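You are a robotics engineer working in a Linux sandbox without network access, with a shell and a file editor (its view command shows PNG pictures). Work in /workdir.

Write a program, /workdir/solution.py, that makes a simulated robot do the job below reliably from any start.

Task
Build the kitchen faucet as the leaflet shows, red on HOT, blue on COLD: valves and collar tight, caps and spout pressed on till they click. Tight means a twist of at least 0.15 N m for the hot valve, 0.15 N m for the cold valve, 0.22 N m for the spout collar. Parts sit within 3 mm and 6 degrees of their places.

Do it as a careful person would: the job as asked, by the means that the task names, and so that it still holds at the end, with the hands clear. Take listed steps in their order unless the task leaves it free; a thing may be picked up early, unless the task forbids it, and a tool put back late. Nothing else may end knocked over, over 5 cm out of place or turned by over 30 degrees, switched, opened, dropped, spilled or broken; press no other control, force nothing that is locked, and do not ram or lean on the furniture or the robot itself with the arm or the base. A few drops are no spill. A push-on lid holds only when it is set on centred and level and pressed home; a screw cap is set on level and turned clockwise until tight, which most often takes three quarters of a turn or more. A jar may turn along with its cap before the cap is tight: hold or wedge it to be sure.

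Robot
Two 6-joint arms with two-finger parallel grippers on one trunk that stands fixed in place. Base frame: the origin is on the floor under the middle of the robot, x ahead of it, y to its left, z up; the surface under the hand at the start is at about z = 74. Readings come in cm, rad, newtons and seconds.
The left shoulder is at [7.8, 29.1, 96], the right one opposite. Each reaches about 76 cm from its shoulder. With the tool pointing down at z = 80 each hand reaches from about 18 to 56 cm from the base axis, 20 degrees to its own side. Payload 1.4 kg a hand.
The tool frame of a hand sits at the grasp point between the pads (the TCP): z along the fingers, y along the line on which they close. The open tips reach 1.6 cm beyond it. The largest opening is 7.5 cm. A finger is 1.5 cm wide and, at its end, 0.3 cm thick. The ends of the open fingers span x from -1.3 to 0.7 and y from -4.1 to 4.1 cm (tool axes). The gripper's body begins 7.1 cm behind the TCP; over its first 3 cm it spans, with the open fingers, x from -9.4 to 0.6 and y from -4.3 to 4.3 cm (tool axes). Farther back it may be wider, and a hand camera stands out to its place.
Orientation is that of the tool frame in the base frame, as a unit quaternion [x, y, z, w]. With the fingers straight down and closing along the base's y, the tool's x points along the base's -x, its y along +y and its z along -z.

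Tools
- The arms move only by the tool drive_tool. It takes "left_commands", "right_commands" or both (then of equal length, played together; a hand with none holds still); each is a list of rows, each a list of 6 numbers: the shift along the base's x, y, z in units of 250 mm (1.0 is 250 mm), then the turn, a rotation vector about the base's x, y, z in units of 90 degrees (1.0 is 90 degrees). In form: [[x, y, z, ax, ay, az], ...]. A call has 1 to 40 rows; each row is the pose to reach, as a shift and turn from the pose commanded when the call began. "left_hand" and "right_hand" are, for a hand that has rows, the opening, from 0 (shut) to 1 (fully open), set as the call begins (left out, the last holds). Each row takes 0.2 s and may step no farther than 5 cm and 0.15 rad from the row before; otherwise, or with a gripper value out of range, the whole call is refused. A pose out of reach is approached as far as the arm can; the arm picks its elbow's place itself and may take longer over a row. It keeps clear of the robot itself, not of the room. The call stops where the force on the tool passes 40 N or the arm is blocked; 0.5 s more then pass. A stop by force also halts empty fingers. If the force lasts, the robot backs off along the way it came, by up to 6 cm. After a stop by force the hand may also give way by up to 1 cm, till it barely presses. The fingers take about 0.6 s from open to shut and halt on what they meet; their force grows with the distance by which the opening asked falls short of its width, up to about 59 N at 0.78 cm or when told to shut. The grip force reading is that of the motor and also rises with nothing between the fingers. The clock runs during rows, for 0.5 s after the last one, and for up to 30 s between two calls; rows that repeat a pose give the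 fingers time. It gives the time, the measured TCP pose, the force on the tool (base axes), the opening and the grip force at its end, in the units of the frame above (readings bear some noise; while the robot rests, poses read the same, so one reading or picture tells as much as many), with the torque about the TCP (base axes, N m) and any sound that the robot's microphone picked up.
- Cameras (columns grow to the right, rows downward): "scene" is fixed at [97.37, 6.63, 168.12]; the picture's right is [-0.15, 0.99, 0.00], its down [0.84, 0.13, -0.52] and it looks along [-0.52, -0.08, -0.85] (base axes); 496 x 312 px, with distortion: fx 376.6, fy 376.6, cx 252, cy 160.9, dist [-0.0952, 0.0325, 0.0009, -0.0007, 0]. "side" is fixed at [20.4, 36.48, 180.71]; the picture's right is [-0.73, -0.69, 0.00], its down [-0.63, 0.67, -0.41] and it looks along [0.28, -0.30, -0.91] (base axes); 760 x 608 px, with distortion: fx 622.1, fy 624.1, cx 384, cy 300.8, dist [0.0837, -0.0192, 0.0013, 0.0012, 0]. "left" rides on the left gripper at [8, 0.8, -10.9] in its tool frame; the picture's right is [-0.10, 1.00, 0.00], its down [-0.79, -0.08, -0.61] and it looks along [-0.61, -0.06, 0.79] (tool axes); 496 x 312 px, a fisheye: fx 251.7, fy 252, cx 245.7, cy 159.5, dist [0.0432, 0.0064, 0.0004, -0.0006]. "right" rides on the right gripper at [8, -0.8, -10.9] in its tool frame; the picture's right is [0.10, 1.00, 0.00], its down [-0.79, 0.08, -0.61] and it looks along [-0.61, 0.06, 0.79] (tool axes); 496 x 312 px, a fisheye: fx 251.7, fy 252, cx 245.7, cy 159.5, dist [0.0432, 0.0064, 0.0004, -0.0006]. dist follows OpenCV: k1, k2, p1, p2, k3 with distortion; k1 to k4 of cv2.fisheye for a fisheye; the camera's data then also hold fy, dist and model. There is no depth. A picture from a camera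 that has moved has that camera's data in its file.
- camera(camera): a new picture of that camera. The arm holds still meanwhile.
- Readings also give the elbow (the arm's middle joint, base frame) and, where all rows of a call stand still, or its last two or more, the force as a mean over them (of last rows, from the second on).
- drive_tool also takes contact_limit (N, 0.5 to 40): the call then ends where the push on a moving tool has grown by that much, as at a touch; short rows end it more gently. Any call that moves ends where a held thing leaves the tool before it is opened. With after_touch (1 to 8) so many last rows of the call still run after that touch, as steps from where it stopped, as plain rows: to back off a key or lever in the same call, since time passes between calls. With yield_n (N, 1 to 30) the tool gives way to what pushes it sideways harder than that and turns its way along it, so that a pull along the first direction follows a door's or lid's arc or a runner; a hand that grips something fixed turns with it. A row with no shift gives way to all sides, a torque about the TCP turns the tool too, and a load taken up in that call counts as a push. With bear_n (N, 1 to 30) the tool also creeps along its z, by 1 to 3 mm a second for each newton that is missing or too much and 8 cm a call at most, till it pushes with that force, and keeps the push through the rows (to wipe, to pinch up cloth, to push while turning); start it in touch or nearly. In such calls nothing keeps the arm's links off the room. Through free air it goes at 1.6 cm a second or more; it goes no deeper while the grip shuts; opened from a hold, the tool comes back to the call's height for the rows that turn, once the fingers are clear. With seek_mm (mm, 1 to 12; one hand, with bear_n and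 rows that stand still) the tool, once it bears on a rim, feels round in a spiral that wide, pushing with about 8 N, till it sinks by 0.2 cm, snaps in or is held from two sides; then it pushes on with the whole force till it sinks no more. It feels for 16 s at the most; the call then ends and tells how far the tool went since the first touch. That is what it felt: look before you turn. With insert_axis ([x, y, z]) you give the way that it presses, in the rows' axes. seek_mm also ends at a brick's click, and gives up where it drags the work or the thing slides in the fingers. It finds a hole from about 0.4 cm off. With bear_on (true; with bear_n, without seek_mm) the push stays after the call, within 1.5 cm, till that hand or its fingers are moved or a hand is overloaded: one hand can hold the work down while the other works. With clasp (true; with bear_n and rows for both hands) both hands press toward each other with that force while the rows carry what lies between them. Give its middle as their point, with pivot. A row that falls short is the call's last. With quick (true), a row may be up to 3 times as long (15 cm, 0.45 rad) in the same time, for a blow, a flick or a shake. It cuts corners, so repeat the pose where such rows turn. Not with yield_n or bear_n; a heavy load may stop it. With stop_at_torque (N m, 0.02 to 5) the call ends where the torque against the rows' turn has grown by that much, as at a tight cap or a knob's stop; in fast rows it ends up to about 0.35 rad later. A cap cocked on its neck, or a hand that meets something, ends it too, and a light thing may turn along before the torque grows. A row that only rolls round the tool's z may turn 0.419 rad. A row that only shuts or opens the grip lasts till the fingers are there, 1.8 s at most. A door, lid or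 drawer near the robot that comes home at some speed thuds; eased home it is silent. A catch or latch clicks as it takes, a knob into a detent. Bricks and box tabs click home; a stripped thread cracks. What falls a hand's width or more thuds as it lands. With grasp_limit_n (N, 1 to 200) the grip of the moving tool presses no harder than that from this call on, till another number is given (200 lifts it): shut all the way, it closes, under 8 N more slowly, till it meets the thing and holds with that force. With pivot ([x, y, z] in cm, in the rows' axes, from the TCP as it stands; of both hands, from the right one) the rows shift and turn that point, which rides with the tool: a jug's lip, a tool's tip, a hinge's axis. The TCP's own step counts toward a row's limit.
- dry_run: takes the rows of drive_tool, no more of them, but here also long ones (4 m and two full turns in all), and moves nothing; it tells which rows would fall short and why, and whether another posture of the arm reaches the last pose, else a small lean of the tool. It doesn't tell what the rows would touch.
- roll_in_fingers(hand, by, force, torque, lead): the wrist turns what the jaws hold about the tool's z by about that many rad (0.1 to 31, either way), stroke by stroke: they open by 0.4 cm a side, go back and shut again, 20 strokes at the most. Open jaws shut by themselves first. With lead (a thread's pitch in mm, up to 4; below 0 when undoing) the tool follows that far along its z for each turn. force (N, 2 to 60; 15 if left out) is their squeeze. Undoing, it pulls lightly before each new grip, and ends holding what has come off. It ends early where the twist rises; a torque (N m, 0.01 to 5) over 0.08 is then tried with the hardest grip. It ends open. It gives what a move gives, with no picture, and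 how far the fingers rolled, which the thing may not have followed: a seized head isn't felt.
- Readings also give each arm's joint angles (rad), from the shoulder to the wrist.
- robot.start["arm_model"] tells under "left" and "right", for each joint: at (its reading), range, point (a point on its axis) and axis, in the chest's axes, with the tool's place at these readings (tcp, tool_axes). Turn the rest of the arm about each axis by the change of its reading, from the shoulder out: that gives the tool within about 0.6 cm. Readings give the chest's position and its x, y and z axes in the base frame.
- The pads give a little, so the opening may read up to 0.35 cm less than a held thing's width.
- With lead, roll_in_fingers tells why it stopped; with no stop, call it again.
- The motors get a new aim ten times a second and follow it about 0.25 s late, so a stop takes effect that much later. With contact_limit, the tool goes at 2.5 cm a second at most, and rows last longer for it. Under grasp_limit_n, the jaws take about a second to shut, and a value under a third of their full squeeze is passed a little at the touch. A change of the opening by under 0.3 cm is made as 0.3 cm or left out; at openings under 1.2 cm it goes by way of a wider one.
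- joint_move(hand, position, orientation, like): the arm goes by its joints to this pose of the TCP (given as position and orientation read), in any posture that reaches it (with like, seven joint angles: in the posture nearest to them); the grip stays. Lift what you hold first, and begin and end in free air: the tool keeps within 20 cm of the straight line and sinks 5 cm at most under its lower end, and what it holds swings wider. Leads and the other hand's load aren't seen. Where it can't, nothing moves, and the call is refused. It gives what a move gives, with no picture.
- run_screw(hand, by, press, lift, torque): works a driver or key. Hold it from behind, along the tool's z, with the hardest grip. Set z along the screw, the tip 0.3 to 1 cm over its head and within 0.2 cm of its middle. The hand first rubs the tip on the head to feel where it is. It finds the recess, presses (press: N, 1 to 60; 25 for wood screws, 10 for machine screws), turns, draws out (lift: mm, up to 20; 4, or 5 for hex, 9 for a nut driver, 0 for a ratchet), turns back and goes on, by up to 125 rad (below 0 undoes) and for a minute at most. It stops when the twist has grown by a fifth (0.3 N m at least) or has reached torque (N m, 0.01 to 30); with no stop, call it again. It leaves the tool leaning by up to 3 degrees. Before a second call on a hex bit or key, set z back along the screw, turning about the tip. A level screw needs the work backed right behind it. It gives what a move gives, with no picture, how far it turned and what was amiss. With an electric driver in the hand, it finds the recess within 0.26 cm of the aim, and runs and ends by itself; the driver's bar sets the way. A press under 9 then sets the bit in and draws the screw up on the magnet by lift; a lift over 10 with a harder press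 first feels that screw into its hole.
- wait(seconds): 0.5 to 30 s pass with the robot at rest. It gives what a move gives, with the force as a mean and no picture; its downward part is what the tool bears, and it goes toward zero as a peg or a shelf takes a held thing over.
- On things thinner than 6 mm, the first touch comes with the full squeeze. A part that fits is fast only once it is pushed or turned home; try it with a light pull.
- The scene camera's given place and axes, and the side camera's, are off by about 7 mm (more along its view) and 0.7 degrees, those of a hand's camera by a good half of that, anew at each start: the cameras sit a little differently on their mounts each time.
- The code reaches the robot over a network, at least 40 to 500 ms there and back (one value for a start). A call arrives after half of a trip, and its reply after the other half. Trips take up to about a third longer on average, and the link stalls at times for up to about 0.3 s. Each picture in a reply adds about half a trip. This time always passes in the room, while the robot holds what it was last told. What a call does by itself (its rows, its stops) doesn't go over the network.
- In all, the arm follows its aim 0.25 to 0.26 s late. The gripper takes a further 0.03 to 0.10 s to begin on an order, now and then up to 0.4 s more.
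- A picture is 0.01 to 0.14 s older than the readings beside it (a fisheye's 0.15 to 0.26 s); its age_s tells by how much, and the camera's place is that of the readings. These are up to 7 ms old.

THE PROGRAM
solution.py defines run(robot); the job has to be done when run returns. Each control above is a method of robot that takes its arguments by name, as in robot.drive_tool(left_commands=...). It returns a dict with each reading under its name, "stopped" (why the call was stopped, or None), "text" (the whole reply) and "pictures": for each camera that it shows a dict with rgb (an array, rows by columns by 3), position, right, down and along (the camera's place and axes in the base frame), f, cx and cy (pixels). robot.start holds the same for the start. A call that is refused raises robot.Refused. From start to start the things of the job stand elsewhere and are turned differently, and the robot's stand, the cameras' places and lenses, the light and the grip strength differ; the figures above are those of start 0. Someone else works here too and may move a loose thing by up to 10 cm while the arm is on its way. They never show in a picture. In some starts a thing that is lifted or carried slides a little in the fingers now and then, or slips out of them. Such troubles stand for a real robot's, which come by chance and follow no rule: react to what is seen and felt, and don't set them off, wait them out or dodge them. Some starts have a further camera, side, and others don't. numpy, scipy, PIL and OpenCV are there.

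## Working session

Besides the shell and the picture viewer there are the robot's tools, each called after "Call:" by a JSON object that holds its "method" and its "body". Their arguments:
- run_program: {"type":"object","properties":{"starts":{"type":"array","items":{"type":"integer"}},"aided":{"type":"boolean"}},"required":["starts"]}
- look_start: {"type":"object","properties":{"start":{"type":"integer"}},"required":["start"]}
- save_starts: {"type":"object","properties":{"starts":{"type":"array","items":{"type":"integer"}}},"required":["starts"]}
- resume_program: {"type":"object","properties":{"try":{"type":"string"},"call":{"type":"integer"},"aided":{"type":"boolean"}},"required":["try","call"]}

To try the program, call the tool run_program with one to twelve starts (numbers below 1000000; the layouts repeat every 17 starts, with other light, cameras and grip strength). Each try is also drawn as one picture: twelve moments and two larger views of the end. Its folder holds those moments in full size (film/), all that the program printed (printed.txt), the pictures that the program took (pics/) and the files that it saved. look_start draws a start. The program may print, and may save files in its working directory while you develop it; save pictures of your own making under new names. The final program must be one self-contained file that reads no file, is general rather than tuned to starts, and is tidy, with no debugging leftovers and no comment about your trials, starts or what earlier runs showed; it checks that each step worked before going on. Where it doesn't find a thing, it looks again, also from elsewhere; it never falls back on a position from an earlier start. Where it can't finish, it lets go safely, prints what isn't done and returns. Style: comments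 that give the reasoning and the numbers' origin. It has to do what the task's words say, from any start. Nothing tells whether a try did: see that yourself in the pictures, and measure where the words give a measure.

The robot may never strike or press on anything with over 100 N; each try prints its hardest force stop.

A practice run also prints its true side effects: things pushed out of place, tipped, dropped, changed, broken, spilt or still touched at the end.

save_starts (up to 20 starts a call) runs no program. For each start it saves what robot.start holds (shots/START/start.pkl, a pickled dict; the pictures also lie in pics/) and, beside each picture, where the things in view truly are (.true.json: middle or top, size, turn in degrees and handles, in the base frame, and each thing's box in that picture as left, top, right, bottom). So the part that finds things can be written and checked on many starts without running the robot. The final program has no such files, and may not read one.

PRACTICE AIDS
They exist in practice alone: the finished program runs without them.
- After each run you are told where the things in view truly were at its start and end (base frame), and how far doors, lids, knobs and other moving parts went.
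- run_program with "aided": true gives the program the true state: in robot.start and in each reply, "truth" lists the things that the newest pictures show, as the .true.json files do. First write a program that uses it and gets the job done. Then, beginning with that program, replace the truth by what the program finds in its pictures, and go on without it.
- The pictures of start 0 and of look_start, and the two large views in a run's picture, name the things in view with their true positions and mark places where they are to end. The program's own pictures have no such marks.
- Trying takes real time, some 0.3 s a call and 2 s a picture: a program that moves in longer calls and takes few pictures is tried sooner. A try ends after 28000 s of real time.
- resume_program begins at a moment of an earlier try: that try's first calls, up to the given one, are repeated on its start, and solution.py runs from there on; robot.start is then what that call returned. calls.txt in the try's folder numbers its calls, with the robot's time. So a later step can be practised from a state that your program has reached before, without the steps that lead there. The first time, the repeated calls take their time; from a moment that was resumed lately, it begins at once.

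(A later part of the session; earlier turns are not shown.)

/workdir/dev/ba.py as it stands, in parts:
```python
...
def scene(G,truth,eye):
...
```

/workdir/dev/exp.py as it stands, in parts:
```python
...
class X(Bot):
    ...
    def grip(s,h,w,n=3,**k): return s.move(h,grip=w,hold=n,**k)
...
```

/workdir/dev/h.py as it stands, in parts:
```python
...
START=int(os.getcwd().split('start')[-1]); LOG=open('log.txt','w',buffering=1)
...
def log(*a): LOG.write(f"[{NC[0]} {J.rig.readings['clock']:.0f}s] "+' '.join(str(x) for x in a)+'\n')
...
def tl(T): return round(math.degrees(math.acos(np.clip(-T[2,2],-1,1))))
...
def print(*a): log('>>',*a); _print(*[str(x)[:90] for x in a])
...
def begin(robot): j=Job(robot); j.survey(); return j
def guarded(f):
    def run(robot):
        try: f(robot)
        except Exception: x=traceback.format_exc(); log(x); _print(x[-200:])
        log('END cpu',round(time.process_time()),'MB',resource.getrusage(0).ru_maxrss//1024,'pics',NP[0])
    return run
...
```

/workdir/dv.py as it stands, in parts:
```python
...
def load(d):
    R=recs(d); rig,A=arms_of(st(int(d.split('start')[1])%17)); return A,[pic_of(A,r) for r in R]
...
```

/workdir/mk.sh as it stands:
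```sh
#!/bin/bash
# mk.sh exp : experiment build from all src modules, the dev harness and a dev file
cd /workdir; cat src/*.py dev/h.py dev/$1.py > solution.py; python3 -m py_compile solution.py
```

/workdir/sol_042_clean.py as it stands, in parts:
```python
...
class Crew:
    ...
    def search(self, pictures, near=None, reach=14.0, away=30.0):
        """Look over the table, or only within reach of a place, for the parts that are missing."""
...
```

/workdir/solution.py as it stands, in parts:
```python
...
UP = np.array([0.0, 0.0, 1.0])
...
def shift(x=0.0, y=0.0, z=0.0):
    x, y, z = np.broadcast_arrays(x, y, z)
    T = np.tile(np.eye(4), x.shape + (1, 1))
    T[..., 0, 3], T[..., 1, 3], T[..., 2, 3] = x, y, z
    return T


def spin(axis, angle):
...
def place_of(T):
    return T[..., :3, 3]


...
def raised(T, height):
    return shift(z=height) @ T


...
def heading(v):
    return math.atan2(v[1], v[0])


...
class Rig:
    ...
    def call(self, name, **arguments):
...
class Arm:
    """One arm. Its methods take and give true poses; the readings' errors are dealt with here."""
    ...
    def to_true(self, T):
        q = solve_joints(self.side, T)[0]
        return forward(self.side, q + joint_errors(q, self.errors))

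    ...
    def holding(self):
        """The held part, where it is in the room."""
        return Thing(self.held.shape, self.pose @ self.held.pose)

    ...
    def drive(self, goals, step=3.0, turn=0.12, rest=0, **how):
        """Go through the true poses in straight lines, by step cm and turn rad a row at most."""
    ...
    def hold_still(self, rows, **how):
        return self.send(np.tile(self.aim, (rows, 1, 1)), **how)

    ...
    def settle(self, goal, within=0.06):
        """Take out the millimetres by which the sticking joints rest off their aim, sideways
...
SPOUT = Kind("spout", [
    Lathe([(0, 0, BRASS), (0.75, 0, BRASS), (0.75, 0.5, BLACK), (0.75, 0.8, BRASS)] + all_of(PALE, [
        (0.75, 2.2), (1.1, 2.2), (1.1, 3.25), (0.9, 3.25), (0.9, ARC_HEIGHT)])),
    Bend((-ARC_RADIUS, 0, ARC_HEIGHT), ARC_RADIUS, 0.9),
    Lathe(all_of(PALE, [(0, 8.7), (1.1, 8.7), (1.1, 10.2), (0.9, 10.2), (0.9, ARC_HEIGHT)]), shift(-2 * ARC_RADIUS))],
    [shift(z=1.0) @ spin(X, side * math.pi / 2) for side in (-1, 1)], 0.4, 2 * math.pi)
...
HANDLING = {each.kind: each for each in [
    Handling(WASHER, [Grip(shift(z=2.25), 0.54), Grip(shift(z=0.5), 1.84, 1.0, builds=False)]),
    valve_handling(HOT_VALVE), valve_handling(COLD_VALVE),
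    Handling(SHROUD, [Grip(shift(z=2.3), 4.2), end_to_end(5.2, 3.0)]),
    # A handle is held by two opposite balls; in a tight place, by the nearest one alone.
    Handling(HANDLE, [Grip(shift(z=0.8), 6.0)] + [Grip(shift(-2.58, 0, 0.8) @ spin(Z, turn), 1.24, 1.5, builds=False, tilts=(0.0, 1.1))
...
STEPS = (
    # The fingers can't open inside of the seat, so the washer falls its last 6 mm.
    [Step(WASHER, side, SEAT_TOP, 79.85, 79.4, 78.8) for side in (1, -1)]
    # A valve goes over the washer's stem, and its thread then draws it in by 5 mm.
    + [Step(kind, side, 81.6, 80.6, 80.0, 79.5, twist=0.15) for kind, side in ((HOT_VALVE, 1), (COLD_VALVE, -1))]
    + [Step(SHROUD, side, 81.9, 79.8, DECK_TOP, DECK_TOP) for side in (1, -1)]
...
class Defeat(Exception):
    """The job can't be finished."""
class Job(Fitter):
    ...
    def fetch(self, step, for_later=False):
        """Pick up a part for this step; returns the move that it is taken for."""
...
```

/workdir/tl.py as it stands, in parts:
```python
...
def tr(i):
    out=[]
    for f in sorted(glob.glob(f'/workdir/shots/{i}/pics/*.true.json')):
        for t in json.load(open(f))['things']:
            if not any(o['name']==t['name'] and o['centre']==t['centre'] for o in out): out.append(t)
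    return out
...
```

View /workdir/v/s.png

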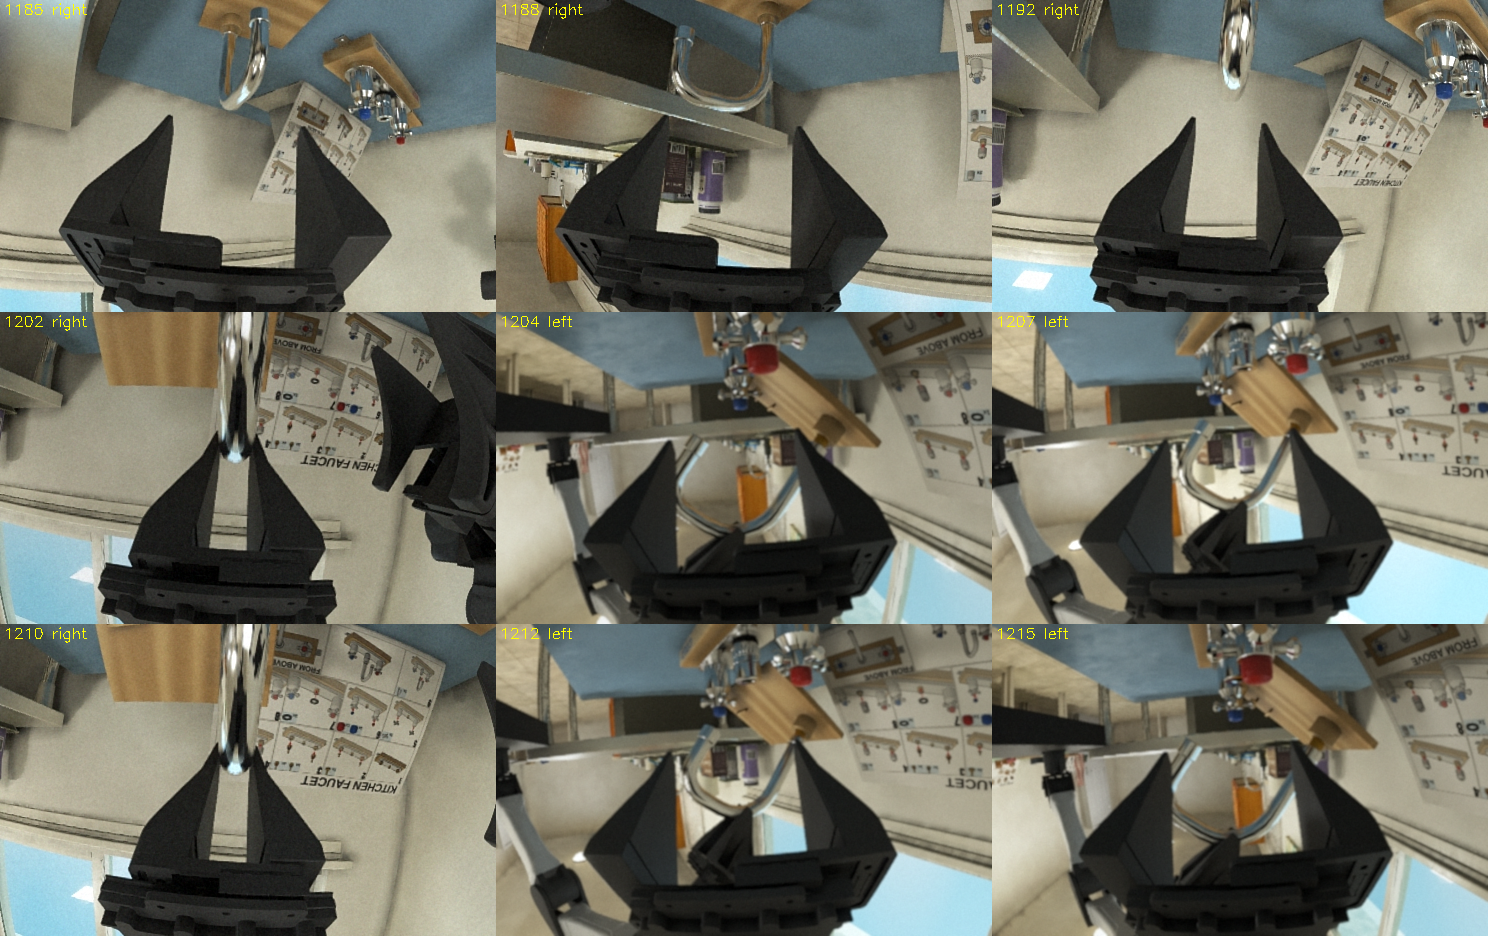

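```bash
cd /workdir && cat dev/g11.py; ls v/cache* | tr '\n' ' '; python3 - <<'E'
from dv import *
for t in tr(16): print({k:v for k,v in t.items() if k!='box'} if 'board' in t['name'] or 'stand' in t['name'] or 'swan' in t['name'] else t['name'])
print([len(pickle.load(open(f'/workdir/v/m2_{k}.pkl','rb'))) for k in (0,1)])
E
cat /tmp/m0.log
```

```text
# seal, collar, spout; the spout is let go on its way, to practise the recovery
STEPS[:]=STEPS[10:]; MAXWHOLE[0]=3
RNG=np.random.default_rng(START); DROPPED=[False]; _go=Job.go
def go(s,arm,goal,*a,**k):
    if arm.held is not None and arm.held.shape is SPOUT and not DROPPED[0]:
        DROPPED[0]=True
        pts=carry(arm.held.pose,arm.held.shape.points[::3]); poses,lack=route(arm,arm.pose,goal,s.solids(arm),np.c_[pts,np.full(len(pts),.3)],s.scene.hazard)
        n=max(1,min(len(poses)-1,int(len(poses)*((START%12)+0.5)/12)))
        arm.drive(poses[:n],step=1.8,turn=.14); arm.hold_still(3,opening=min(arm.width+2.5,7.5)); arm.slipped=True
        log('dev drop at',n,len(poses),place_of(arm.holding().pose)); raise Setback('dev drop')
    return _go(s,arm,goal,*a,**k)
Job.go=go
run=guarded(run)
v/cache0.pkl v/cache1.pkl v/cache10.pkl v/cache100.pkl v/cache101.pkl v/cache102.pkl v/cache103.pkl v/cache104.pkl v/cache105.pkl v/cache106.pkl v/cache107.pkl v/cache108.pkl v/cache109.pkl v/cache110.pkl v/cache135.pkl v/cache143.pkl v/cache17.pkl v/cache18.pkl v/cache2.pkl v/cache21.pkl v/cache23.pkl v/cache25.pkl v/cache26.pkl v/cache27.pkl v/cache28.pkl v/cache29.pkl v/cache3.pkl v/cache30.pkl v/cache31.pkl v/cache32.pkl v/cache33.pkl v/cache34.pkl v/cache35.pkl v/cache36.pkl v/cache37.pkl v/cache38.pkl v/cache39.pkl v/cache4.pkl v/cache40.pkl v/cache41.pkl v/cache42.pkl v/cache43.pkl v/cache46.pkl v/cache5.pkl v/cache51.pkl v/cache52.pkl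 v/cache53.pkl v/cache54.pkl v/cache55.pkl v/cache56.pkl v/cache57.pkl v/cache58.pkl v/cache59.pkl v/cache6.pkl v/cache60.pkl v/cache61.pkl v/cache62.pkl v/cache63.pkl v/cache64.pkl v/cache65.pkl v/cache66.pkl v/cache67.pkl v/cache68.pkl v/cache69.pkl v/cache7.pkl v/cache70.pkl v/cache71.pkl v/cache72.pkl v/cache73.pkl v/cache74.pkl v/cache75.pkl v/cache76.pkl v/cache77.pkl v/cache78.pkl v/cache79.pkl v/cache8.pkl v/cache80.pkl v/cache81.pkl v/cache82.pkl v/cache83.pkl v/cache84.pkl v/cache85.pkl v/cache86.pkl v/cache87.pkl v/cache88.pkl v/cache89.pkl v/cache90.pkl v/cache91.pkl v/cache92.pkl v/cache93.pkl v/cache94.pkl v/cache95.pkl v/cache96.pkl v/cache97.pkl v/cache98.pkl v/cache99.pkl jumper washer
valve shroud
cross handle
jumper washer
valve shroud
cross handle
spout seal
hot valve
hot index cap
cold valve
cold index cap
spout collar
{'name': 'swan neck spout', 'centre': [56.9, -29.4, 83.5], 'size': [2.2, 13.2, 17.1], 'yaw': -72.0, 'tilt': 1, 'foot_top_z': [74.8, 92.2]}
{'name': 'spout board', 'centre': [55.2, -26.8, 75.6], 'size': [15.0, 20.0, 3.2], 'yaw': -72.0, 'tilt': 0, 'foot_top_z': [74.0, 77.2]}
{'name': 'valve board', 'centre': [56.5, 34.0, 75.2], 'size': [14.0, 8.0, 2.4], 'yaw': -90.0, 'tilt': 0, 'foot_top_z': [74.0, 76.4]}
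[12, 14]
```

```bash
cd /workdir && cat > dev/g12.py <<'E'
# does the board come along? lean the spout in its socket, lift it by 1.7 cm, and look
STEPS[:]=STEPS[12:]; ONCE=[False]; _nudge=Arm.nudge
def board():
    T=J.rig.call('camera',camera='scene').get('truth') or []
    return [(t['name'][:6],t['centre'],t['tilt'],t['foot_top_z'][0]) for t in T if t['name'] in('spout board','swan neck spout')]
def nudge(arm,way,*a,**k):
    if arm.held is not None and arm.held.shape is SPOUT and not ONCE[0]:
        ONCE[0]=True; foot=place_of(arm.holding().pose)+1.1*UP; aim0=arm.to_true(arm.aim); op=arm.grip.opening; held=arm.held; arm.held=None
        inward=heading(place_of(J.scene.spout_board)-foot); log('start',board(),'grip',HANDLING[SPOUT].grips.index(arm.grip),'tilt',tl(arm.pose))
        V=[(0,0),(0,.05),(180,.05),(0,.1),(90,.05),(-90,.05),(180,.1)]; V=V[START%3:]+V[:START%3]
        for d,ang in V:
            lean=shift(*foot)@spin(Z,inward+math.radians(d))@spin(Y,ang)@spin(Z,-inward-math.radians(d))@shift(*-foot)
            arm.drive(lean@aim0,step=1.0); b0=board(); arm.drive(raised(lean@aim0,1.9),step=1.0,rest=1)
            log('lean',d,ang,'leant',b0,'lifted',board())
            arm.drive([lean@aim0,aim0],step=.6); arm.hold_still(2,opening=op); arm.settle(aim0); arm.hold_still(6,opening=0.0)
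        log('end',board()); raise Defeat('dev')
    return _nudge(arm,way,*a,**k)
Arm.nudge=nudge
def run(robot):
    j=begin(robot)
    try: j.fetch(STEPS[0])
    except Defeat: pass
run=guarded(run)
E
./mk.sh g12; python3 -c "import ast;ast.parse(open('solution.py').read())"
```

```text
(no output)
```

Call:
{"method": "run_program", "body": {"starts": [135,99,100,101,103,104,106,108], "aided": true}}

```text
start 135: the program ran to its end; ended at 118 s after 84 calls; force stops 0; side effects: mixer spout is still touched; picture: runs/044_start135/film.png
truly, at the start (base frame, cm): jumper washer middle [63.0, 21.3, 75.4], turned 58.0 degrees; valve shroud middle [39.8, 21.9, 76.6], turned -68.0 degrees; cross handle middle [41.3, -6.4, 74.8], turned 2.0 degrees; jumper washer middle [43.5, 29.5, 75.4], turned 111.0 degrees; valve shroud middle [41.1, 37.3, 76.6], turned 41.0 degrees; cross handle middle [33.6, -15.6, 74.8], turned -58.0 degrees; spout seal middle [32.7, -2.6, 74.2], turned -7.0 degrees; hot valve middle [54.5, 45.5, 75.3], turned 36.0 degrees; hot index cap middle [67.2, -10.7, 74.8], turned 96.0 degrees; cold valve middle [29.0, 20.0, 75.3], turned -94.0 degrees; cold index cap middle [39.1, 1.7, 74.8], turned 163.0 degrees; spout collar middle [39.6, 14.5, 75.7], turned -124.0 degrees; swan neck spout middle [56.9, -29.4, 83.5], turned -72.0 degrees; valve board middle [56.5, 34.0, 75.2], turned -90.0 degrees; spout board middle [55.2, -26.8, 75.6], turned -72.0 degrees
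truly, at the end (base frame, cm): jumper washer middle [63.0, 21.3, 75.4], turned 58.0 degrees; valve shroud middle [39.8, 21.9, 76.6], turned -68.0 degrees; cross handle middle [41.3, -6.4, 74.8], turned 2.0 degrees; jumper washer middle [43.5, 29.5, 75.4], turned 111.0 degrees; valve shroud middle [41.1, 37.3, 76.6], turned 41.0 degrees; cross handle middle [33.6, -15.6, 74.8], turned -58.0 degrees; spout seal middle [32.7, -2.6, 74.2], turned -7.0 degrees; hot valve middle [54.5, 45.5, 75.3], turned 36.0 degrees; hot index cap middle [67.2, -10.7, 74.8], turned 96.0 degrees; cold valve middle [29.0, 20.0, 75.3], turned -94.0 degrees; cold index cap middle [39.1, 1.7, 74.8], turned 163.0 degrees; spout collar middle [39.6, 14.5, 75.7], turned -124.0 degrees; swan neck spout middle [55.1, -30.5, 83.4], turned -67.0 degrees; spout board middle [53.4, -27.0, 75.6], turned -75.0 degrees; valve board middle [56.5, 34.0, 75.2], turned -90.0 degrees

start 99: the program ran to its end; ended at 110 s after 85 calls; force stops 0; side effects: none; picture: runs/044_start99/film.png
truly, at the start (base frame, cm): jumper washer middle [33.4, 29.2, 75.4], turned 166.0 degrees; valve shroud middle [32.6, 20.8, 76.6], turned 109.0 degrees; cross handle middle [32.3, 3.9, 74.8], turned -94.0 degrees; jumper washer middle [53.9, 4.5, 75.4], turned -143.0 degrees; valve shroud middle [24.5, 29.7, 76.6], turned 96.0 degrees; cross handle middle [28.4, -27.7, 74.8], turned -130.0 degrees; spout seal middle [23.2, 2.8, 74.2], turned -90.0 degrees; hot valve middle [53.5, 16.0, 75.3], turned -26.0 degrees; hot index cap middle [47.9, -20.2, 74.8], turned 135.0 degrees; cold valve middle [24.4, 15.5, 75.3], turned 162.0 degrees; cold index cap middle [34.1, -7.2, 74.8], turned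 60.0 degrees; spout collar middle [21.6, 8.8, 75.7], turned 173.0 degrees; swan neck spout middle [46.8, -36.5, 83.5], turned -104.0 degrees; valve board middle [46.5, 29.0, 75.2], turned -90.0 degrees; spout board middle [46.7, -33.4, 75.6], turned -104.0 degrees; faucet leaflet middle [71.6, 13.2, 87.3], turned -87.0 degrees
truly, at the end (base frame, cm): jumper washer middle [33.4, 29.2, 75.4], turned 166.0 degrees; valve shroud middle [32.6, 20.8, 76.6], turned 109.0 degrees; cross handle middle [32.3, 3.9, 74.8], turned -94.0 degrees; jumper washer middle [53.9, 4.5, 75.4], turned -143.0 degrees; valve shroud middle [24.5, 29.7, 76.6], turned 96.0 degrees; cross handle middle [28.4, -27.7, 74.8], turned -130.0 degrees; spout seal middle [23.2, 2.8, 74.2], turned -90.0 degrees; hot valve middle [53.5, 16.0, 75.3], turned -26.0 degrees; hot index cap middle [47.9, -20.2, 74.8], turned 135.0 degrees; cold valve middle [24.4, 15.5, 75.3], turned 162.0 degrees; cold index cap middle [34.1, -7.2, 74.8], turned 60.0 degrees; spout collar middle [21.6, 8.8, 75.7], turned 173.0 degrees; swan neck spout middle [44.7, -36.4, 83.4], turned -98.0 degrees; spout board middle [45.3, -32.2, 75.6], turned -109.0 degrees; valve board middle [46.5, 29.0, 75.2], turned -90.0 degrees; green tea box middle [65.7, -77.8, 96.2], turned -90.0 degrees

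start 100: the program ran to its end; ended at 93 s after 88 calls; force stops 0; side effects: none; picture: runs/044_start100/film.png
truly, at the start (base frame, cm): jumper washer middle [57.2, 33.9, 75.4], turned -25.0 degrees; valve shroud middle [37.0, 34.2, 76.6], turned 122.0 degrees; cross handle middle [55.8, -7.2, 74.8], turned -117.0 degrees; jumper washer middle [24.5, 27.7, 75.4], turned 70.0 degrees; valve shroud middle [32.8, 23.4, 76.6], turned 2.0 degrees; cross handle middle [23.8, -10.5, 74.8], turned 73.0 degrees; spout seal middle [28.2, -21.1, 74.2], turned 28.0 degrees; hot valve middle [59.0, 28.7, 75.3], turned -180.0 degrees; hot index cap middle [28.9, 0.1, 74.8], turned 162.0 degrees; cold valve middle [48.0, 23.0, 76.3], turned -26.0 degrees; cold index cap middle [34.4, -13.1, 74.8], turned 2.0 degrees; spout collar middle [28.0, 13.9, 75.7], turned 33.0 degrees; swan neck spout middle [54.3, -32.5, 83.5], turned -90.0 degrees; valve board middle [45.5, 29.1, 75.2], turned -90.0 degrees; spout board middle [53.5, -29.5, 75.6], turned -90.0 degrees
truly, at the end (base frame, cm): jumper washer middle [57.2, 33.9, 75.4], turned -25.0 degrees; valve shroud middle [37.0, 34.2, 76.6], turned 122.0 degrees; cross handle middle [55.8, -7.2, 74.8], turned -117.0 degrees; jumper washer middle [24.5, 27.7, 75.4], turned 70.0 degrees; valve shroud middle [32.8, 23.4, 76.6], turned 2.0 degrees; cross handle middle [23.8, -10.5, 74.8], turned 73.0 degrees; spout seal middle [28.2, -21.1, 74.2], turned 28.0 degrees; hot valve middle [59.0, 28.7, 75.3], turned -180.0 degrees; hot index cap middle [28.9, 0.1, 74.8], turned 162.0 degrees; cold valve middle [48.0, 23.0, 76.3], turned -26.0 degrees; cold index cap middle [34.4, -13.1, 74.8], turned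 2.0 degrees; spout collar middle [28.0, 13.9, 75.7], turned 33.0 degrees; swan neck spout middle [51.6, -32.8, 83.4], turned -85.0 degrees; spout board middle [51.0, -29.0, 75.6], turned -94.0 degrees; valve board middle [45.5, 29.1, 75.2], turned -90.0 degrees; faucet leaflet middle [72.5, 7.2, 87.3], turned -88.0 degrees
truly, parts that move: tea box lid turns from 0 (shut) to 150 (open) degrees: -0 at the start, -0 to -0 on the way, -0 at the end

start 101: the program ran to its end; ended at 106 s after 84 calls; force stops 0; side effects: none; picture: runs/044_start101/film.png
truly, at the start (base frame, cm): jumper washer middle [63.0, 21.3, 75.4], turned 58.0 degrees; valve shroud middle [39.8, 21.9, 76.6], turned -68.0 degrees; cross handle middle [41.3, -6.4, 74.8], turned 2.0 degrees; jumper washer middle [43.5, 29.5, 75.4], turned 111.0 degrees; valve shroud middle [41.1, 37.3, 76.6], turned 41.0 degrees; cross handle middle [33.6, -15.6, 74.8], turned -58.0 degrees; spout seal middle [32.7, -2.6, 74.2], turned -7.0 degrees; hot valve middle [54.5, 45.5, 75.3], turned 36.0 degrees; hot index cap middle [67.2, -10.7, 74.8], turned 96.0 degrees; cold valve middle [29.0, 20.0, 75.3], turned -94.0 degrees; cold index cap middle [39.1, 1.7, 74.8], turned 163.0 degrees; spout collar middle [39.6, 14.5, 75.7], turned -124.0 degrees; swan neck spout middle [56.9, -29.4, 83.5], turned -72.0 degrees; valve board middle [56.5, 34.0, 75.2], turned -90.0 degrees; spout board middle [55.2, -26.8, 75.6], turned -72.0 degrees
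truly, at the end (base frame, cm): jumper washer middle [63.0, 21.3, 75.4], turned 58.0 degrees; valve shroud middle [39.8, 21.9, 76.6], turned -68.0 degrees; cross handle middle [41.3, -6.4, 74.8], turned 2.0 degrees; jumper washer middle [43.5, 29.5, 75.4], turned 111.0 degrees; valve shroud middle [41.1, 37.3, 76.6], turned 41.0 degrees; cross handle middle [33.6, -15.6, 74.8], turned -58.0 degrees; spout seal middle [32.7, -2.6, 74.2], turned -7.0 degrees; hot valve middle [54.5, 45.5, 75.3], turned 36.0 degrees; hot index cap middle [67.2, -10.7, 74.8], turned 96.0 degrees; cold valve middle [29.0, 20.0, 75.3], turned -94.0 degrees; cold index cap middle [39.1, 1.7, 74.8], turned 163.0 degrees; spout collar middle [39.6, 14.5, 75.7], turned -124.0 degrees; swan neck spout middle [54.5, -26.6, 83.5], turned -68.0 degrees; spout board middle [52.6, -24.1, 75.6], turned -68.0 degrees; valve board middle [56.5, 34.0, 75.2], turned -90.0 degrees

start 103: the program ran to its end; ended at 96 s after 89 calls; force stops 0; side effects: none; picture: runs/044_start103/film.png
truly, at the start (base frame, cm): jumper washer middle [34.0, 16.5, 75.4], turned -165.0 degrees; valve shroud middle [40.5, 27.2, 76.6], turned -21.0 degrees; cross handle middle [37.8, -12.5, 74.8], turned -20.0 degrees; jumper washer middle [68.9, 29.7, 75.4], turned -19.0 degrees; valve shroud middle [37.7, 40.7, 76.6], turned 148.0 degrees; cross handle middle [28.1, 0.1, 74.8], turned -65.0 degrees; spout seal middle [52.1, -17.0, 74.2], turned 128.0 degrees; hot valve middle [39.9, -1.2, 75.3], turned -71.0 degrees; hot index cap middle [35.3, 8.7, 74.8], turned -102.0 degrees; cold valve middle [32.4, 23.8, 75.3], turned 109.0 degrees; cold index cap middle [41.8, 18.1, 74.8], turned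 132.0 degrees; spout collar middle [27.0, -11.0, 75.7], turned 59.0 degrees; swan neck spout middle [44.0, -35.0, 83.5], turned -87.0 degrees; spout board middle [43.0, -32.0, 75.6], turned -87.0 degrees; valve board middle [51.5, 29.0, 75.2], turned -90.0 degrees
truly, at the end (base frame, cm): jumper washer middle [34.0, 16.5, 75.4], turned -165.0 degrees; valve shroud middle [40.5, 27.2, 76.6], turned -21.0 degrees; cross handle middle [37.8, -12.5, 74.8], turned -20.0 degrees; jumper washer middle [68.9, 29.7, 75.4], turned -19.0 degrees; valve shroud middle [37.7, 40.7, 76.6], turned 148.0 degrees; cross handle middle [28.1, 0.1, 74.8], turned -65.0 degrees; spout seal middle [52.1, -17.0, 74.2], turned 128.0 degrees; hot valve middle [39.9, -1.2, 75.3], turned -71.0 degrees; hot index cap middle [35.3, 8.7, 74.8], turned -102.0 degrees; cold valve middle [32.4, 23.8, 75.3], turned 109.0 degrees; cold index cap middle [41.8, 18.1, 74.8], turned 132.0 degrees; spout collar middle [27.0, -11.0, 75.7], turned 59.0 degrees; swan neck spout middle [41.7, -35.7, 83.4], turned -83.0 degrees; spout board middle [40.9, -32.0, 75.6], turned -90.0 degrees; valve board middle [51.5, 29.0, 75.2], turned -90.0 degrees; faucet leaflet middle [73.7, -1.8, 87.3], turned -108.0 degrees

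start 104: the program ran to its end; ended at 106 s after 85 calls; force stops 0; side effects: none; picture: runs/044_start104/film.png
truly, at the start (base frame, cm): jumper washer middle [32.2, 22.0, 75.4], turned -146.0 degrees; valve shroud middle [26.3, 26.6, 76.6], turned -107.0 degrees; cross handle middle [28.0, -5.8, 74.8], turned -90.0 degrees; jumper washer middle [50.6, 3.6, 75.4], turned -127.0 degrees; valve shroud middle [20.5, -4.6, 76.6], turned -111.0 degrees; cross handle middle [26.3, -17.6, 74.8], turned 41.0 degrees; spout seal middle [48.7, -22.4, 74.2], turned 147.0 degrees; hot valve middle [18.4, 14.5, 75.3], turned -132.0 degrees; hot index cap middle [28.4, 2.9, 74.8], turned -91.0 degrees; cold valve middle [47.8, 12.0, 75.3], turned -61.0 degrees; cold index cap middle [21.4, 2.5, 74.8], turned 34.0 degrees; spout collar middle [24.7, -28.2, 75.7], turned -165.0 degrees; swan neck spout middle [41.6, -39.0, 83.5], turned -95.0 degrees; valve board middle [41.5, 24.0, 75.2], turned -90.0 degrees; spout board middle [41.0, -36.0, 75.6], turned -95.0 degrees; faucet leaflet middle [65.6, 2.7, 87.3], turned -88.0 degrees
truly, at the end (base frame, cm): jumper washer middle [32.2, 22.0, 75.4], turned -146.0 degrees; valve shroud middle [26.3, 26.6, 76.6], turned -107.0 degrees; cross handle middle [28.0, -5.8, 74.8], turned -90.0 degrees; jumper washer middle [50.6, 3.6, 75.4], turned -127.0 degrees; valve shroud middle [20.5, -4.6, 76.6], turned -111.0 degrees; cross handle middle [26.3, -17.6, 74.8], turned 41.0 degrees; spout seal middle [48.7, -22.4, 74.2], turned 147.0 degrees; hot valve middle [18.4, 14.5, 75.3], turned -132.0 degrees; hot index cap middle [28.4, 2.9, 74.8], turned -91.0 degrees; cold valve middle [47.8, 12.0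, 75.3], turned -61.0 degrees; cold index cap middle [21.4, 2.5, 74.8], turned 34.0 degrees; spout collar middle [24.7, -28.2, 75.7], turned -165.0 degrees; swan neck spout middle [39.3, -38.6, 83.5], turned -96.0 degrees; spout board middle [38.7, -35.6, 75.6], turned -95.0 degrees; valve board middle [41.5, 24.0, 75.2], turned -90.0 degrees

start 106: the program ran to its end; ended at 106 s after 86 calls; force stops 0; side effects: none; picture: runs/044_start106/film.png
truly, at the start (base frame, cm): jumper washer middle [42.2, 32.3, 75.4], turned -42.0 degrees; valve shroud middle [20.2, 29.6, 76.6], turned -154.0 degrees; cross handle middle [30.8, -10.5, 74.8], turned 91.0 degrees; jumper washer middle [29.0, 23.8, 75.4], turned 175.0 degrees; valve shroud middle [33.4, 0.0, 76.6], turned -96.0 degrees; cross handle middle [28.7, 13.7, 74.8], turned 176.0 degrees; spout seal middle [25.0, -2.7, 74.2], turned -153.0 degrees; hot valve middle [61.9, 40.0, 75.3], turned 169.0 degrees; hot index cap middle [56.9, 5.2, 74.8], turned -58.0 degrees; cold valve middle [58.5, 11.2, 75.3], turned -167.0 degrees; cold index cap middle [20.2, 7.6, 74.8], turned -137.0 degrees; spout collar middle [55.1, 20.5, 75.7], turned -83.0 degrees; swan neck spout middle [39.9, -31.2, 83.5], turned -75.0 degrees; spout board middle [38.3, -28.5, 75.6], turned -75.0 degrees; valve board middle [53.6, 34.4, 75.2], turned -105.0 degrees
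truly, at the end (base frame, cm): jumper washer middle [42.2, 32.3, 75.4], turned -42.0 degrees; valve shroud middle [20.2, 29.6, 76.6], turned -154.0 degrees; cross handle middle [30.8, -10.5, 74.8], turned 91.0 degrees; jumper washer middle [29.0, 23.8, 75.4], turned 175.0 degrees; valve shroud middle [33.4, 0.0, 76.6], turned -96.0 degrees; cross handle middle [28.7, 13.7, 74.8], turned 176.0 degrees; spout seal middle [25.0, -2.7, 74.2], turned -153.0 degrees; hot valve middle [61.9, 40.0, 75.3], turned 169.0 degrees; hot index cap middle [56.9, 5.2, 74.8], turned -58.0 degrees; cold valve middle [58.5, 11.2, 75.3], turned -167.0 degrees; cold index cap middle [20.2, 7.6, 74.8], turned -137.0 degrees; spout collar middle [55.1, 20.5, 75.7], turned -83.0 degrees; swan neck spout middle [37.9, -31.7, 83.5], turned -74.0 degrees; spout board middle [36.3, -29.0, 75.6], turned -75.0 degrees; valve board middle [53.6, 34.4, 75.2], turned -105.0 degrees

start 108: the program ran to its end; ended at 102 s after 83 calls; force stops 0; side effects: mixer seal on the floor; mixer spout is still touched; picture: runs/044_start108/film.png
truly, at the start (base frame, cm): jumper washer middle [57.0, 44.5, 75.4], turned 66.0 degrees; valve shroud middle [35.1, 39.2, 76.6], turned 4.0 degrees; cross handle middle [36.5, 7.5, 74.8], turned -141.0 degrees; jumper washer middle [42.5, 17.6, 75.4], turned 160.0 degrees; valve shroud middle [46.4, -4.2, 76.6], turned -47.0 degrees; cross handle middle [33.3, -5.7, 74.8], turned 163.0 degrees; spout seal middle [28.7, -19.2, 74.8], turned 45.0 degrees; hot valve middle [64.9, 36.6, 75.3], turned -123.0 degrees; hot index cap middle [43.1, 44.1, 74.8], turned 73.0 degrees; cold valve middle [51.7, 25.9, 75.4], turned -115.0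 degrees; cold index cap middle [41.4, 32.8, 74.8], turned 35.0 degrees; spout collar middle [34.5, 27.1, 75.7], turned -7.0 degrees; swan neck spout middle [40.9, -26.7, 83.5], turned -89.0 degrees; spout board middle [40.0, -23.7, 75.6], turned -89.0 degrees; valve board middle [54.8, 33.2, 75.2], turned -96.0 degrees
truly, at the end (base frame, cm): jumper washer middle [57.0, 44.5, 75.4], turned 66.0 degrees; valve shroud middle [35.1, 39.2, 76.6], turned 4.0 degrees; cross handle middle [36.5, 7.5, 74.8], turned -141.0 degrees; jumper washer middle [42.5, 17.6, 75.4], turned 160.0 degrees; valve shroud middle [46.4, -4.2, 76.6], turned -47.0 degrees; cross handle middle [33.3, -5.7, 74.8], turned 163.0 degrees; spout seal middle [76.5, -36.7, 1.7], turned -147.0 degrees; hot valve middle [64.9, 36.6, 75.3], turned -123.0 degrees; hot index cap middle [43.1, 44.1, 74.8], turned 73.0 degrees; cold valve middle [51.7, 25.9, 75.4], turned -115.0 degrees; cold index cap middle [41.4, 32.8, 74.8], turned 35.0 degrees; spout collar middle [34.5, 27.1, 75.7], turned -7.0 degrees; swan neck spout middle [40.3, -27.0, 83.9], turned -89.0 degrees; spout board middle [39.8, -23.5, 75.6], turned -94.0 degrees; valve board middle [54.8, 33.2, 75.2], turned -96.0 degrees
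```

```bash
cd /workdir && cp sol_042_clean.py solution.py; python3 - <<'E'
import glob,re,ast
for f in sorted(glob.glob('runs/044_start*/log.txt')):
    print(f)
    for l in open(f):
        m=re.search(r'lean (\S+) (\S+) leant (\[.*\]) lifted (\[.*\])',l)
        if m:
            a,b=({x[0]:x for x in eval(m[k])} for k in (3,4))
            g=lambda d:(d.get('swan n',[0]*4)[2:],d.get('spout ',[0]*4)[2],d.get('spout ',[0,[0,0,0]])[1][2])
            print('  ',m[1].rjust(4),m[2].ljust(4),g(a),g(b))
        elif 'start' in l: print('  ',l[l.index('grip'):].strip())
E
ls runs/044_start108 runs/044_start108/film; cat runs/044_start108/log.txt | cut -c1-200 | head -8
```

```text
runs/044_start100/log.txt
   grip 0 tilt 24
      0 0.05 ((2, 74.5), 0, 75.6) ((1, 75.9), 0, 75.6)
    180 0.05 ((1, 75.0), 0, 75.6) ((1, 76.6), 0, 77.2)
      0 0.1  ((2, 74.5), 0, 75.6) ((1, 76.0), 0, 75.6)
     90 0.05 ((2, 74.7), 0, 75.6) ((1, 74.7), 0, 75.6)
    -90 0.05 ((1, 74.7), 0, 75.6) ((1, 74.7), 0, 75.6)
    180 0.1  ((2, 74.7), 0, 75.6) ((2, 74.7), 0, 75.6)
      0 0    ((2, 74.7), 0, 75.6) ((2, 74.7), 0, 75.6)
runs/044_start101/log.txt
   grip 1 tilt 46
    180 0.05 ((1, 75.0), 0, 75.6) ((4, 75.5), 2, 76.4)
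      0 0.1  ((2, 74.6), 0, 75.6) ((0, 75.7), 0, 75.6)
     90 0.05 ((3, 74.7), 2, 75.8) ((1, 74.7), 0, 75.6)
    -90 0.05 ((1, 74.8), 0, 75.6) ((1, 74.8), 0, 75.6)
    180 0.1  ((1, 74.8), 0, 75.6) ((1, 74.8), 0, 75.6)
      0 0    ((1, 74.8), 0, 75.6) ((1, 74.8), 0, 75.6)
      0 0.05 ((1, 74.8), 0, 75.6) ((1, 74.8), 0, 75.6)
runs/044_start103/log.txt
   grip 0 tilt 37
      0 0.05 ((2, 74.6), 0, 75.6) ((1, 76.2), 0, 75.6)
    180 0.05 ((2, 75.0), 1, 75.7) ((3, 76.2), 2, 77.1)
      0 0.1  ((2, 74.6), 0, 75.6) ((1, 76.1), 0, 75.6)
     90 0.05 ((1, 74.7), 0, 75.6) ((1, 74.7), 0, 75.6)
    -90 0.05 ((1, 74.7), 0, 75.6) ((1, 74.7), 0, 75.6)
    180 0.1  ((1, 74.7), 0, 75.6) ((1, 74.7), 0, 75.6)
      0 0    ((2, 74.7), 0, 75.6) ((2, 74.7), 0, 75.6)
runs/044_start104/log.txt
   grip 0 tilt 22
    180 0.05 ((2, 75.0), 0, 75.6) ((2, 76.3), 1, 77.0)
      0 0.1  ((2, 74.6), 0, 75.6) ((1, 76.1), 0, 75.6)
     90 0.05 ((3, 74.7), 1, 75.8) ((3, 76.2), 3, 76.8)
    -90 0.05 ((2, 75.0), 0, 75.7) ((2, 76.5), 0, 75.6)
    180 0.1  ((1, 74.8), 0, 75.6) ((1, 74.8), 0, 75.6)
      0 0    ((1, 74.8), 0, 75.6) ((1, 76.4), 0, 75.6)
      0 0.05 ((2, 74.7), 0, 75.6) ((1, 76.4), 0, 75.6)
runs/044_start106/log.txt
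   grip 0 tilt 38
      0 0.05 ((2, 74.6), 0, 75.6) ((1, 76.2), 0, 75.6)
    180 0.05 ((2, 75.0), 0, 75.7) ((3, 76.3), 2, 77.2)
      0 0.1  ((2, 74.6), 0, 75.6) ((1, 76.1), 0, 75.6)
     90 0.05 ((3, 74.8), 2, 75.8) ((4, 75.8), 5, 76.7)
    -90 0.05 ((1, 74.8), 0, 75.6) ((1, 74.8), 0, 75.6)
    180 0.1  ((1, 74.8), 0, 75.6) ((1, 74.8), 0, 75.6)
      0 0    ((1, 74.8), 0, 75.6) ((1, 74.8), 0, 75.6)
runs/044_start108/log.txt
   grip 1 tilt 46
      0 0    ((1, 74.8), 0, 75.6) ((0, 76.2), 0, 75.6)
      0 0.05 ((3, 74.6), 0, 75.7) ((1, 75.9), 0, 75.6)
    180 0.05 ((2, 75.0), 0, 75.6) ((3, 75.9), 2, 76.8)
      0 0.1  ((2, 74.6), 0, 75.6) ((2, 75.4), 0, 75.6)
     90 0.05 ((3, 74.7), 1, 75.8) ((3, 75.7), 2, 76.4)
    -90 0.05 ((3, 75.0), 1, 75.7) ((3, 75.9), 1, 75.8)
    180 0.1  ((3, 75.6), 0, 75.7) ((4, 76.8), 2, 77.0)
runs/044_start135/log.txt
   grip 0 tilt 53
      0 0    ((1, 74.8), 0, 75.6) ((1, 76.0), 0, 75.6)
      0 0.05 ((2, 74.6), 0, 75.6) ((1, 75.9), 0, 75.6)
    180 0.05 ((2, 75.0), 0, 75.6) ((3, 75.5), 3, 76.2)
      0 0.1  ((2, 74.6), 0, 75.6) ((0, 75.8), 0, 75.6)
     90 0.05 ((2, 74.7), 0, 75.6) ((1, 74.7), 0, 75.6)
    -90 0.05 ((1, 74.7), 0, 75.6) ((1, 74.7), 0, 75.6)
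    180 0.1  ((1, 74.7), 0, 75.6) ((1, 74.7), 0, 75.6)
runs/044_start99/log.txt
   grip 0 tilt 30
      0 0    ((1, 74.8), 0, 75.6) ((1, 76.3), 0, 75.6)
      0 0.05 ((2, 74.6), 0, 75.6) ((1, 76.3), 0, 75.6)
    180 0.05 ((1, 75.0), 0, 75.6) ((4, 75.6), 5, 76.4)
      0 0.1  ((3, 74.9), 0, 75.6) ((2, 76.3), 0, 75.6)
     90 0.05 ((2, 74.6), 0, 75.6) ((2, 74.6), 0, 75.6)
    -90 0.05 ((2, 74.6), 0, 75.6) ((2, 74.6), 0, 75.6)
    180 0.1  ((2, 74.6), 0, 75.6) ((2, 74.6), 0, 75.6)
runs/044_start108:
calls.txt
film
film.png
log.txt
pics
printed.txt
snap0001.pkl
snap0002.pkl
snap0003.pkl
snap0004.pkl
snap0005.pkl
snap0006.pkl
snap0007.pkl
snap0008.pkl
snap0009.pkl
snap0010.pkl
snap0011.pkl
snap0012.pkl
snap0013.pkl
snap0014.pkl
snap0015.pkl
snap0016.pkl
snap0017.pkl
snap0018.pkl
snap0019.pkl
solution.py
start.pkl
trace.pkl

runs/044_start108/film:
00_0s.png
01_18s.png
02_28s.png
03_38s.png
04_46s.png
05_48s.png
06_60s.png
07_67s.png
08_77s.png
09_88s.png
10_91s.png
11_102s.png
[0 0s]    next_move spout right grip 1 cost 1.3 risk 0.0 tilt 47>45 from [ 41.17 -26.97  83.54] rest None
[7 13s]    inspect pic 2 0.94 0.38/208 0.38/205 moved [ 0.13  0.02 -0.13] err [ 0.1  -0.08 -0.09] tilt 1/1 true [40.9, -26.7, 83.5] yaw -89.0
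[7 13s]    next_move spout right grip 1 cost 1.3 risk 0.0 tilt 46>45 from [ 41.29 -26.95  83.41] rest None
[16 28s] start [('swan n', [40.9, -26.7, 83.5], 1, 74.8), ('spout ', [40.0, -23.7, 75.6], 0, 74.0)] grip 1 tilt 46
[20 31s] lean 0 0 leant [('swan n', [40.9, -26.7, 83.5], 1, 74.8), ('spout ', [40.0, -23.7, 75.6], 0, 74.0)] lifted [('swan n', [40.5, -26.8, 84.8], 0, 76.2), ('spout ', [39.6, -23.7, 75.6], 0, 74.0)]
[28 40s] lean 0 0.05 leant [('swan n', [40.3, -26.6, 83.4], 3, 74.6), ('spout ', [39.7, -23.6, 75.7], 0, 74.0)] lifted [('swan n', [39.5, -26.7, 84.6], 1, 75.9), ('spout ', [38.7, -23.6, 75.6], 0, 74.
[34 48s]    ! None heard: thud
[35 48s] lean 180 0.05 leant [('swan n', [40.5, -26.9, 83.7], 2, 75.0), ('spout ', [39.4, -23.6, 75.6], 0, 74.0)] lifted [('swan n', [39.5, -27.0, 84.8], 3, 75.9), ('spout ', [38.1, -23.9, 76.8], 2, 7
```

```bash
cd /workdir && pgrep -f "python3 - [01]" ; cat /tmp/m0.log /tmp/m1.log; python3 - <<'E'
import pickle,numpy as np
np.set_printoptions(precision=2,suppress=True,linewidth=200)
R=sum([pickle.load(open(f'v/m2_{k}.pkl','rb')) for k in (0,1)],[]); print(len(R),sum(bool(e['hyp']) for e in R),R[-1]['run'])
E
```

```text
181 141 035_start95
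```

```bash
cd /workdir && ps aux | grep -c "python3 - [01]"; ps aux | grep "python3" | head -5 | cut -c1-150; sleep 200; cat > dev/m3.py <<'E'
import pickle,numpy as np
np.set_printoptions(precision=2,suppress=True,linewidth=200)
R=sum([pickle.load(open(f'v/m2_{k}.pkl','rb')) for k in (0,1)],[]); R.sort(key=lambda e:(e['run'],e['pic'])); print(len(R),sum(bool(e['hyp']) for e in R),R[-1]['run'])
def old(e):
    s=e['first']
    for k in [(0,0,0),(0,.9,0),(.8,0,0),(-.8,0,0),(0,-.9,0)]:
        if e['hyp']:
            s=e['hyp'][k] if e['hyp'][k][0]>1.12*s[0] else s
            if s[0]>.6: break
    return s
def f(s): return f"{s[0]:.2f} off {s[1][[0,2,4]]} err {s[2]}"
E
python3 - <<'E'
exec(open('dev/m3.py').read())
for e in R:
    if e['hyp']:
        o=old(e); k=max(e['hyp'],key=lambda k:e['hyp'][k][0]); n=e['hyp'][k]
        if n[0]>1.12*o[0]: print(e['run'],e['pic'],e['kind'],'OLD',f(o),'NEW',k,f(n))
E
```

```text
0
agent    20163  0.0  0.0   4320  2632 ?        S    18:24   0:00 grep python3
255 193 043_start143
028_start21 180 cold cap OLD 0.61 off [-0.08 -0.11 -0.  ] err [-0.08  0.01  0.03] NEW (-0.8, 0, -0.3) 0.73 off [ 0.16  0.02 -0.31] err [-0.17  0.1   0.01]
028_start28 115 handle OLD 0.81 off [0.14 0.17 0.  ] err [-0.    0.06 -0.05] NEW (0, 0, -0.3) 0.94 off [ 0.12  0.16 -0.09] err [ 0.05  0.06 -0.06]
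028_start28 132 handle OLD 0.85 off [ 0.04 -0.17 -0.  ] err [-0.04  0.01 -0.1 ] NEW (0, 0, 0.3) 0.95 off [-0.03 -0.1  -0.01] err [ 0.06  0.02 -0.14]
029_start39 190 handle OLD 0.68 off [ 0.09 -0.05 -0.01] err [-0.38  0.04  0.08] NEW (0, 0.9, 0) 0.78 off [-0.24  0.38 -0.09] err [ 0.16  0.01 -0.16]
029_start42 157 cold cap OLD 0.66 off [ 0.03  0.04 -0.02] err [0.19 0.05 0.51] NEW (0, -0.9, -0.3) 0.89 off [ 0.6  -0.39 -0.3 ] err [0.47 0.1  1.09]
029_start42 358 spout OLD 0.58 off [0.7  0.03 0.02] err [ 0.26 -1.96  0.24] NEW (0, -0.9, 0.3) 0.77 off [ 1.31 -0.6   0.23] err [ 0.17 -1.71 -0.23]
029_start42 364 spout OLD 0.61 off [-0.17 -0.17 -0.  ] err [ 0.16 -2.22  0.02] NEW (0, -0.9, -0.3) 0.84 off [ 0.29 -1.56 -0.07] err [ 0.02 -0.31 -0.02]
029_start42 367 spout OLD 0.70 off [ 1.25 -0.89 -0.04] err [ 0.05 -1.03 -0.63] NEW (0.8, -0.9, -0.3) 0.97 off [ 0.64 -1.55 -0.03] err [ 0.12 -0.03 -0.1 ]
029_start42 373 spout OLD 0.67 off [ 0.36 -0.01 -0.09] err [ 0.31 -1.73 -0.77] NEW (-0.8, -0.9, 0) 1.05 off [-0.   -1.79  0.01] err [-0.    0.04 -0.08]
029_start42 376 spout OLD 0.64 off [ 0.09  0.18 -0.05] err [ 0.22 -1.89 -0.77] NEW (-0.8, -0.9, 0) 1.06 off [-0.15 -1.69  0.02] err [ 0.03 -0.03 -0.04]
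029_start42 379 spout OLD 0.60 off [-0.17  0.02 -0.05] err [ 0.2  -1.56 -0.65] NEW (-0.8, -0.9, 0) 1.07 off [-0.16 -1.71  0.02] err [-0.03 -0.01 -0.23]
029_start42 382 spout OLD 0.70 off [ 0.04 -0.15 -0.04] err [ 0.41 -1.54 -0.9 ] NEW (0, -0.9, 0) 1.07 off [-0.42 -1.65  0.06] err [-0.03 -0.01 -0.1 ]
029_start42 385 spout OLD 0.67 off [ 0.1  0.2 -0. ] err [ 0.39 -1.62 -0.94] NEW (0, -0.9, 0) 1.10 off [-0.33 -1.58  0.05] err [-0.06 -0.02 -0.09]
029_start42 388 spout OLD 0.67 off [ 0.23  0.13 -0.03] err [ 0.39 -1.68 -0.8 ] NEW (0, -0.9, 0) 1.05 off [-0.27 -1.65  0.04] err [-0.04 -0.1  -0.05]
029_start42 391 spout OLD 0.62 off [ 0.26 -0.26 -0.02] err [ 0.35 -1.25 -0.76] NEW (0, -0.9, 0) 1.05 off [-0.29 -1.59  0.04] err [-0.04 -0.05 -0.15]
029_start42 394 spout OLD 0.67 off [ 0.22 -0.11 -0.02] err [ 0.36 -1.31 -0.85] NEW (0, -0.9, 0) 1.09 off [-0.36 -1.43  0.05] err [-0.05 -0.   -0.09]
029_start42 397 spout OLD 0.66 off [ 0.34 -0.06 -0.03] err [ 0.2  -1.15 -0.8 ] NEW (0, -0.9, 0) 1.06 off [-0.23 -1.3   0.03] err [-0.07 -0.01 -0.24]
031_start69 90 handle OLD 0.82 off [ 0.03  0.31 -0.01] err [-0.02 -0.03 -0.06] NEW (0, 0, -0.3) 0.93 off [ 0.    0.4  -0.12] err [ 0.03 -0.03 -0.12]
032_start77 76 hot valve OLD 0.62 off [ 0.01 -0.08  0.  ] err [-0.03 -0.01  0.07] NEW (-0.8, 0, 0.3) 0.70 off [-0.11  0.08  0.09] err [-0.01 -0.03  0.11]
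032_start79 145 handle OLD 0.77 off [-0.05  0.04  0.  ] err [0.13 0.01 0.  ] NEW (0, -0.9, -0.3) 0.96 off [ 0.1  -0.34 -0.07] err [-0.23 -0.04  0.11]
032_start80 155 handle OLD 0.84 off [-0.01  0.2   0.  ] err [-0.04  0.02 -0.11] NEW (0, 0.9, -0.3) 0.97 off [-0.05  0.22 -0.08] err [ 0.03  0.06 -0.13]
032_start84 90 shroud OLD 0.68 off [0.26 0.14 0.04] err [0.04 0.02 0.12] NEW (0, 0.9, 0) 0.80 off [0.03 0.75 0.13] err [ 0.49 -0.35 -0.23]
032_start85 169 shroud OLD 0.73 off [ 0.39 -0.15  0.  ] err [-0.05  0.13  0.26] NEW (0.8, 0, 0) 0.86 off [ 0.59 -0.28 -0.05] err [-0.17  0.35  0.21]
035_start94 130 cold cap OLD 0.63 off [ 0.34 -0.19  0.  ] err [ 0.01  0.02 -0.03] NEW (0.8, -0.9, 0) 0.71 off [ 0.36 -0.25 -0.02] err [-0.01  0.03  0.  ]
036_start109 171 hot cap OLD 0.47 off [ 0.08 -0.01 -0.01] err [-0.02  0.18  0.12] NEW (-0.8, 1.8, -0.3) 0.59 off [-0.22  1.08 -0.3 ] err [ 0.03 -0.01 -0.97]
036_start110 92 cold valve OLD 0.63 off [0.01 0.   0.01] err [0.03 0.09 0.14] NEW (-0.8, 0.9, 0) 0.71 off [-0.01  0.06  0.01] err [0.04 0.1  0.09]
040_start90 60 spout OLD 0.65 off [ 0.02  0.36 -0.02] err [-0.01  0.29 -1.12] NEW (-0.8, 0, 0) 1.16 off [-1.07  0.23 -0.07] err [-0.15 -0.03 -0.1 ]
040_start90 63 spout OLD 0.68 off [-0.11  0.48 -0.02] err [-0.05  0.55 -1.24] NEW (-0.8, 0.9, 0) 1.11 off [-1.47  0.06 -0.04] err [-0.01 -0.13  0.03]
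040_start90 72 spout OLD 0.77 off [-0.45 -0.35  0.11] err [ 0.53  1.15 -0.3 ] NEW (-0.8, 0.9, 0.3) 1.14 off [-1.33  0.25  0.19] err [ 0.01 -0.06  0.04]
040_start90 75 spout OLD 0.76 off [-0.09  0.27  0.01] err [ 0.57  0.82 -0.34] NEW (-0.8, 0.9, 0) 0.91 off [-0.69  0.69  0.07] err [0.37 0.36 0.06]
```

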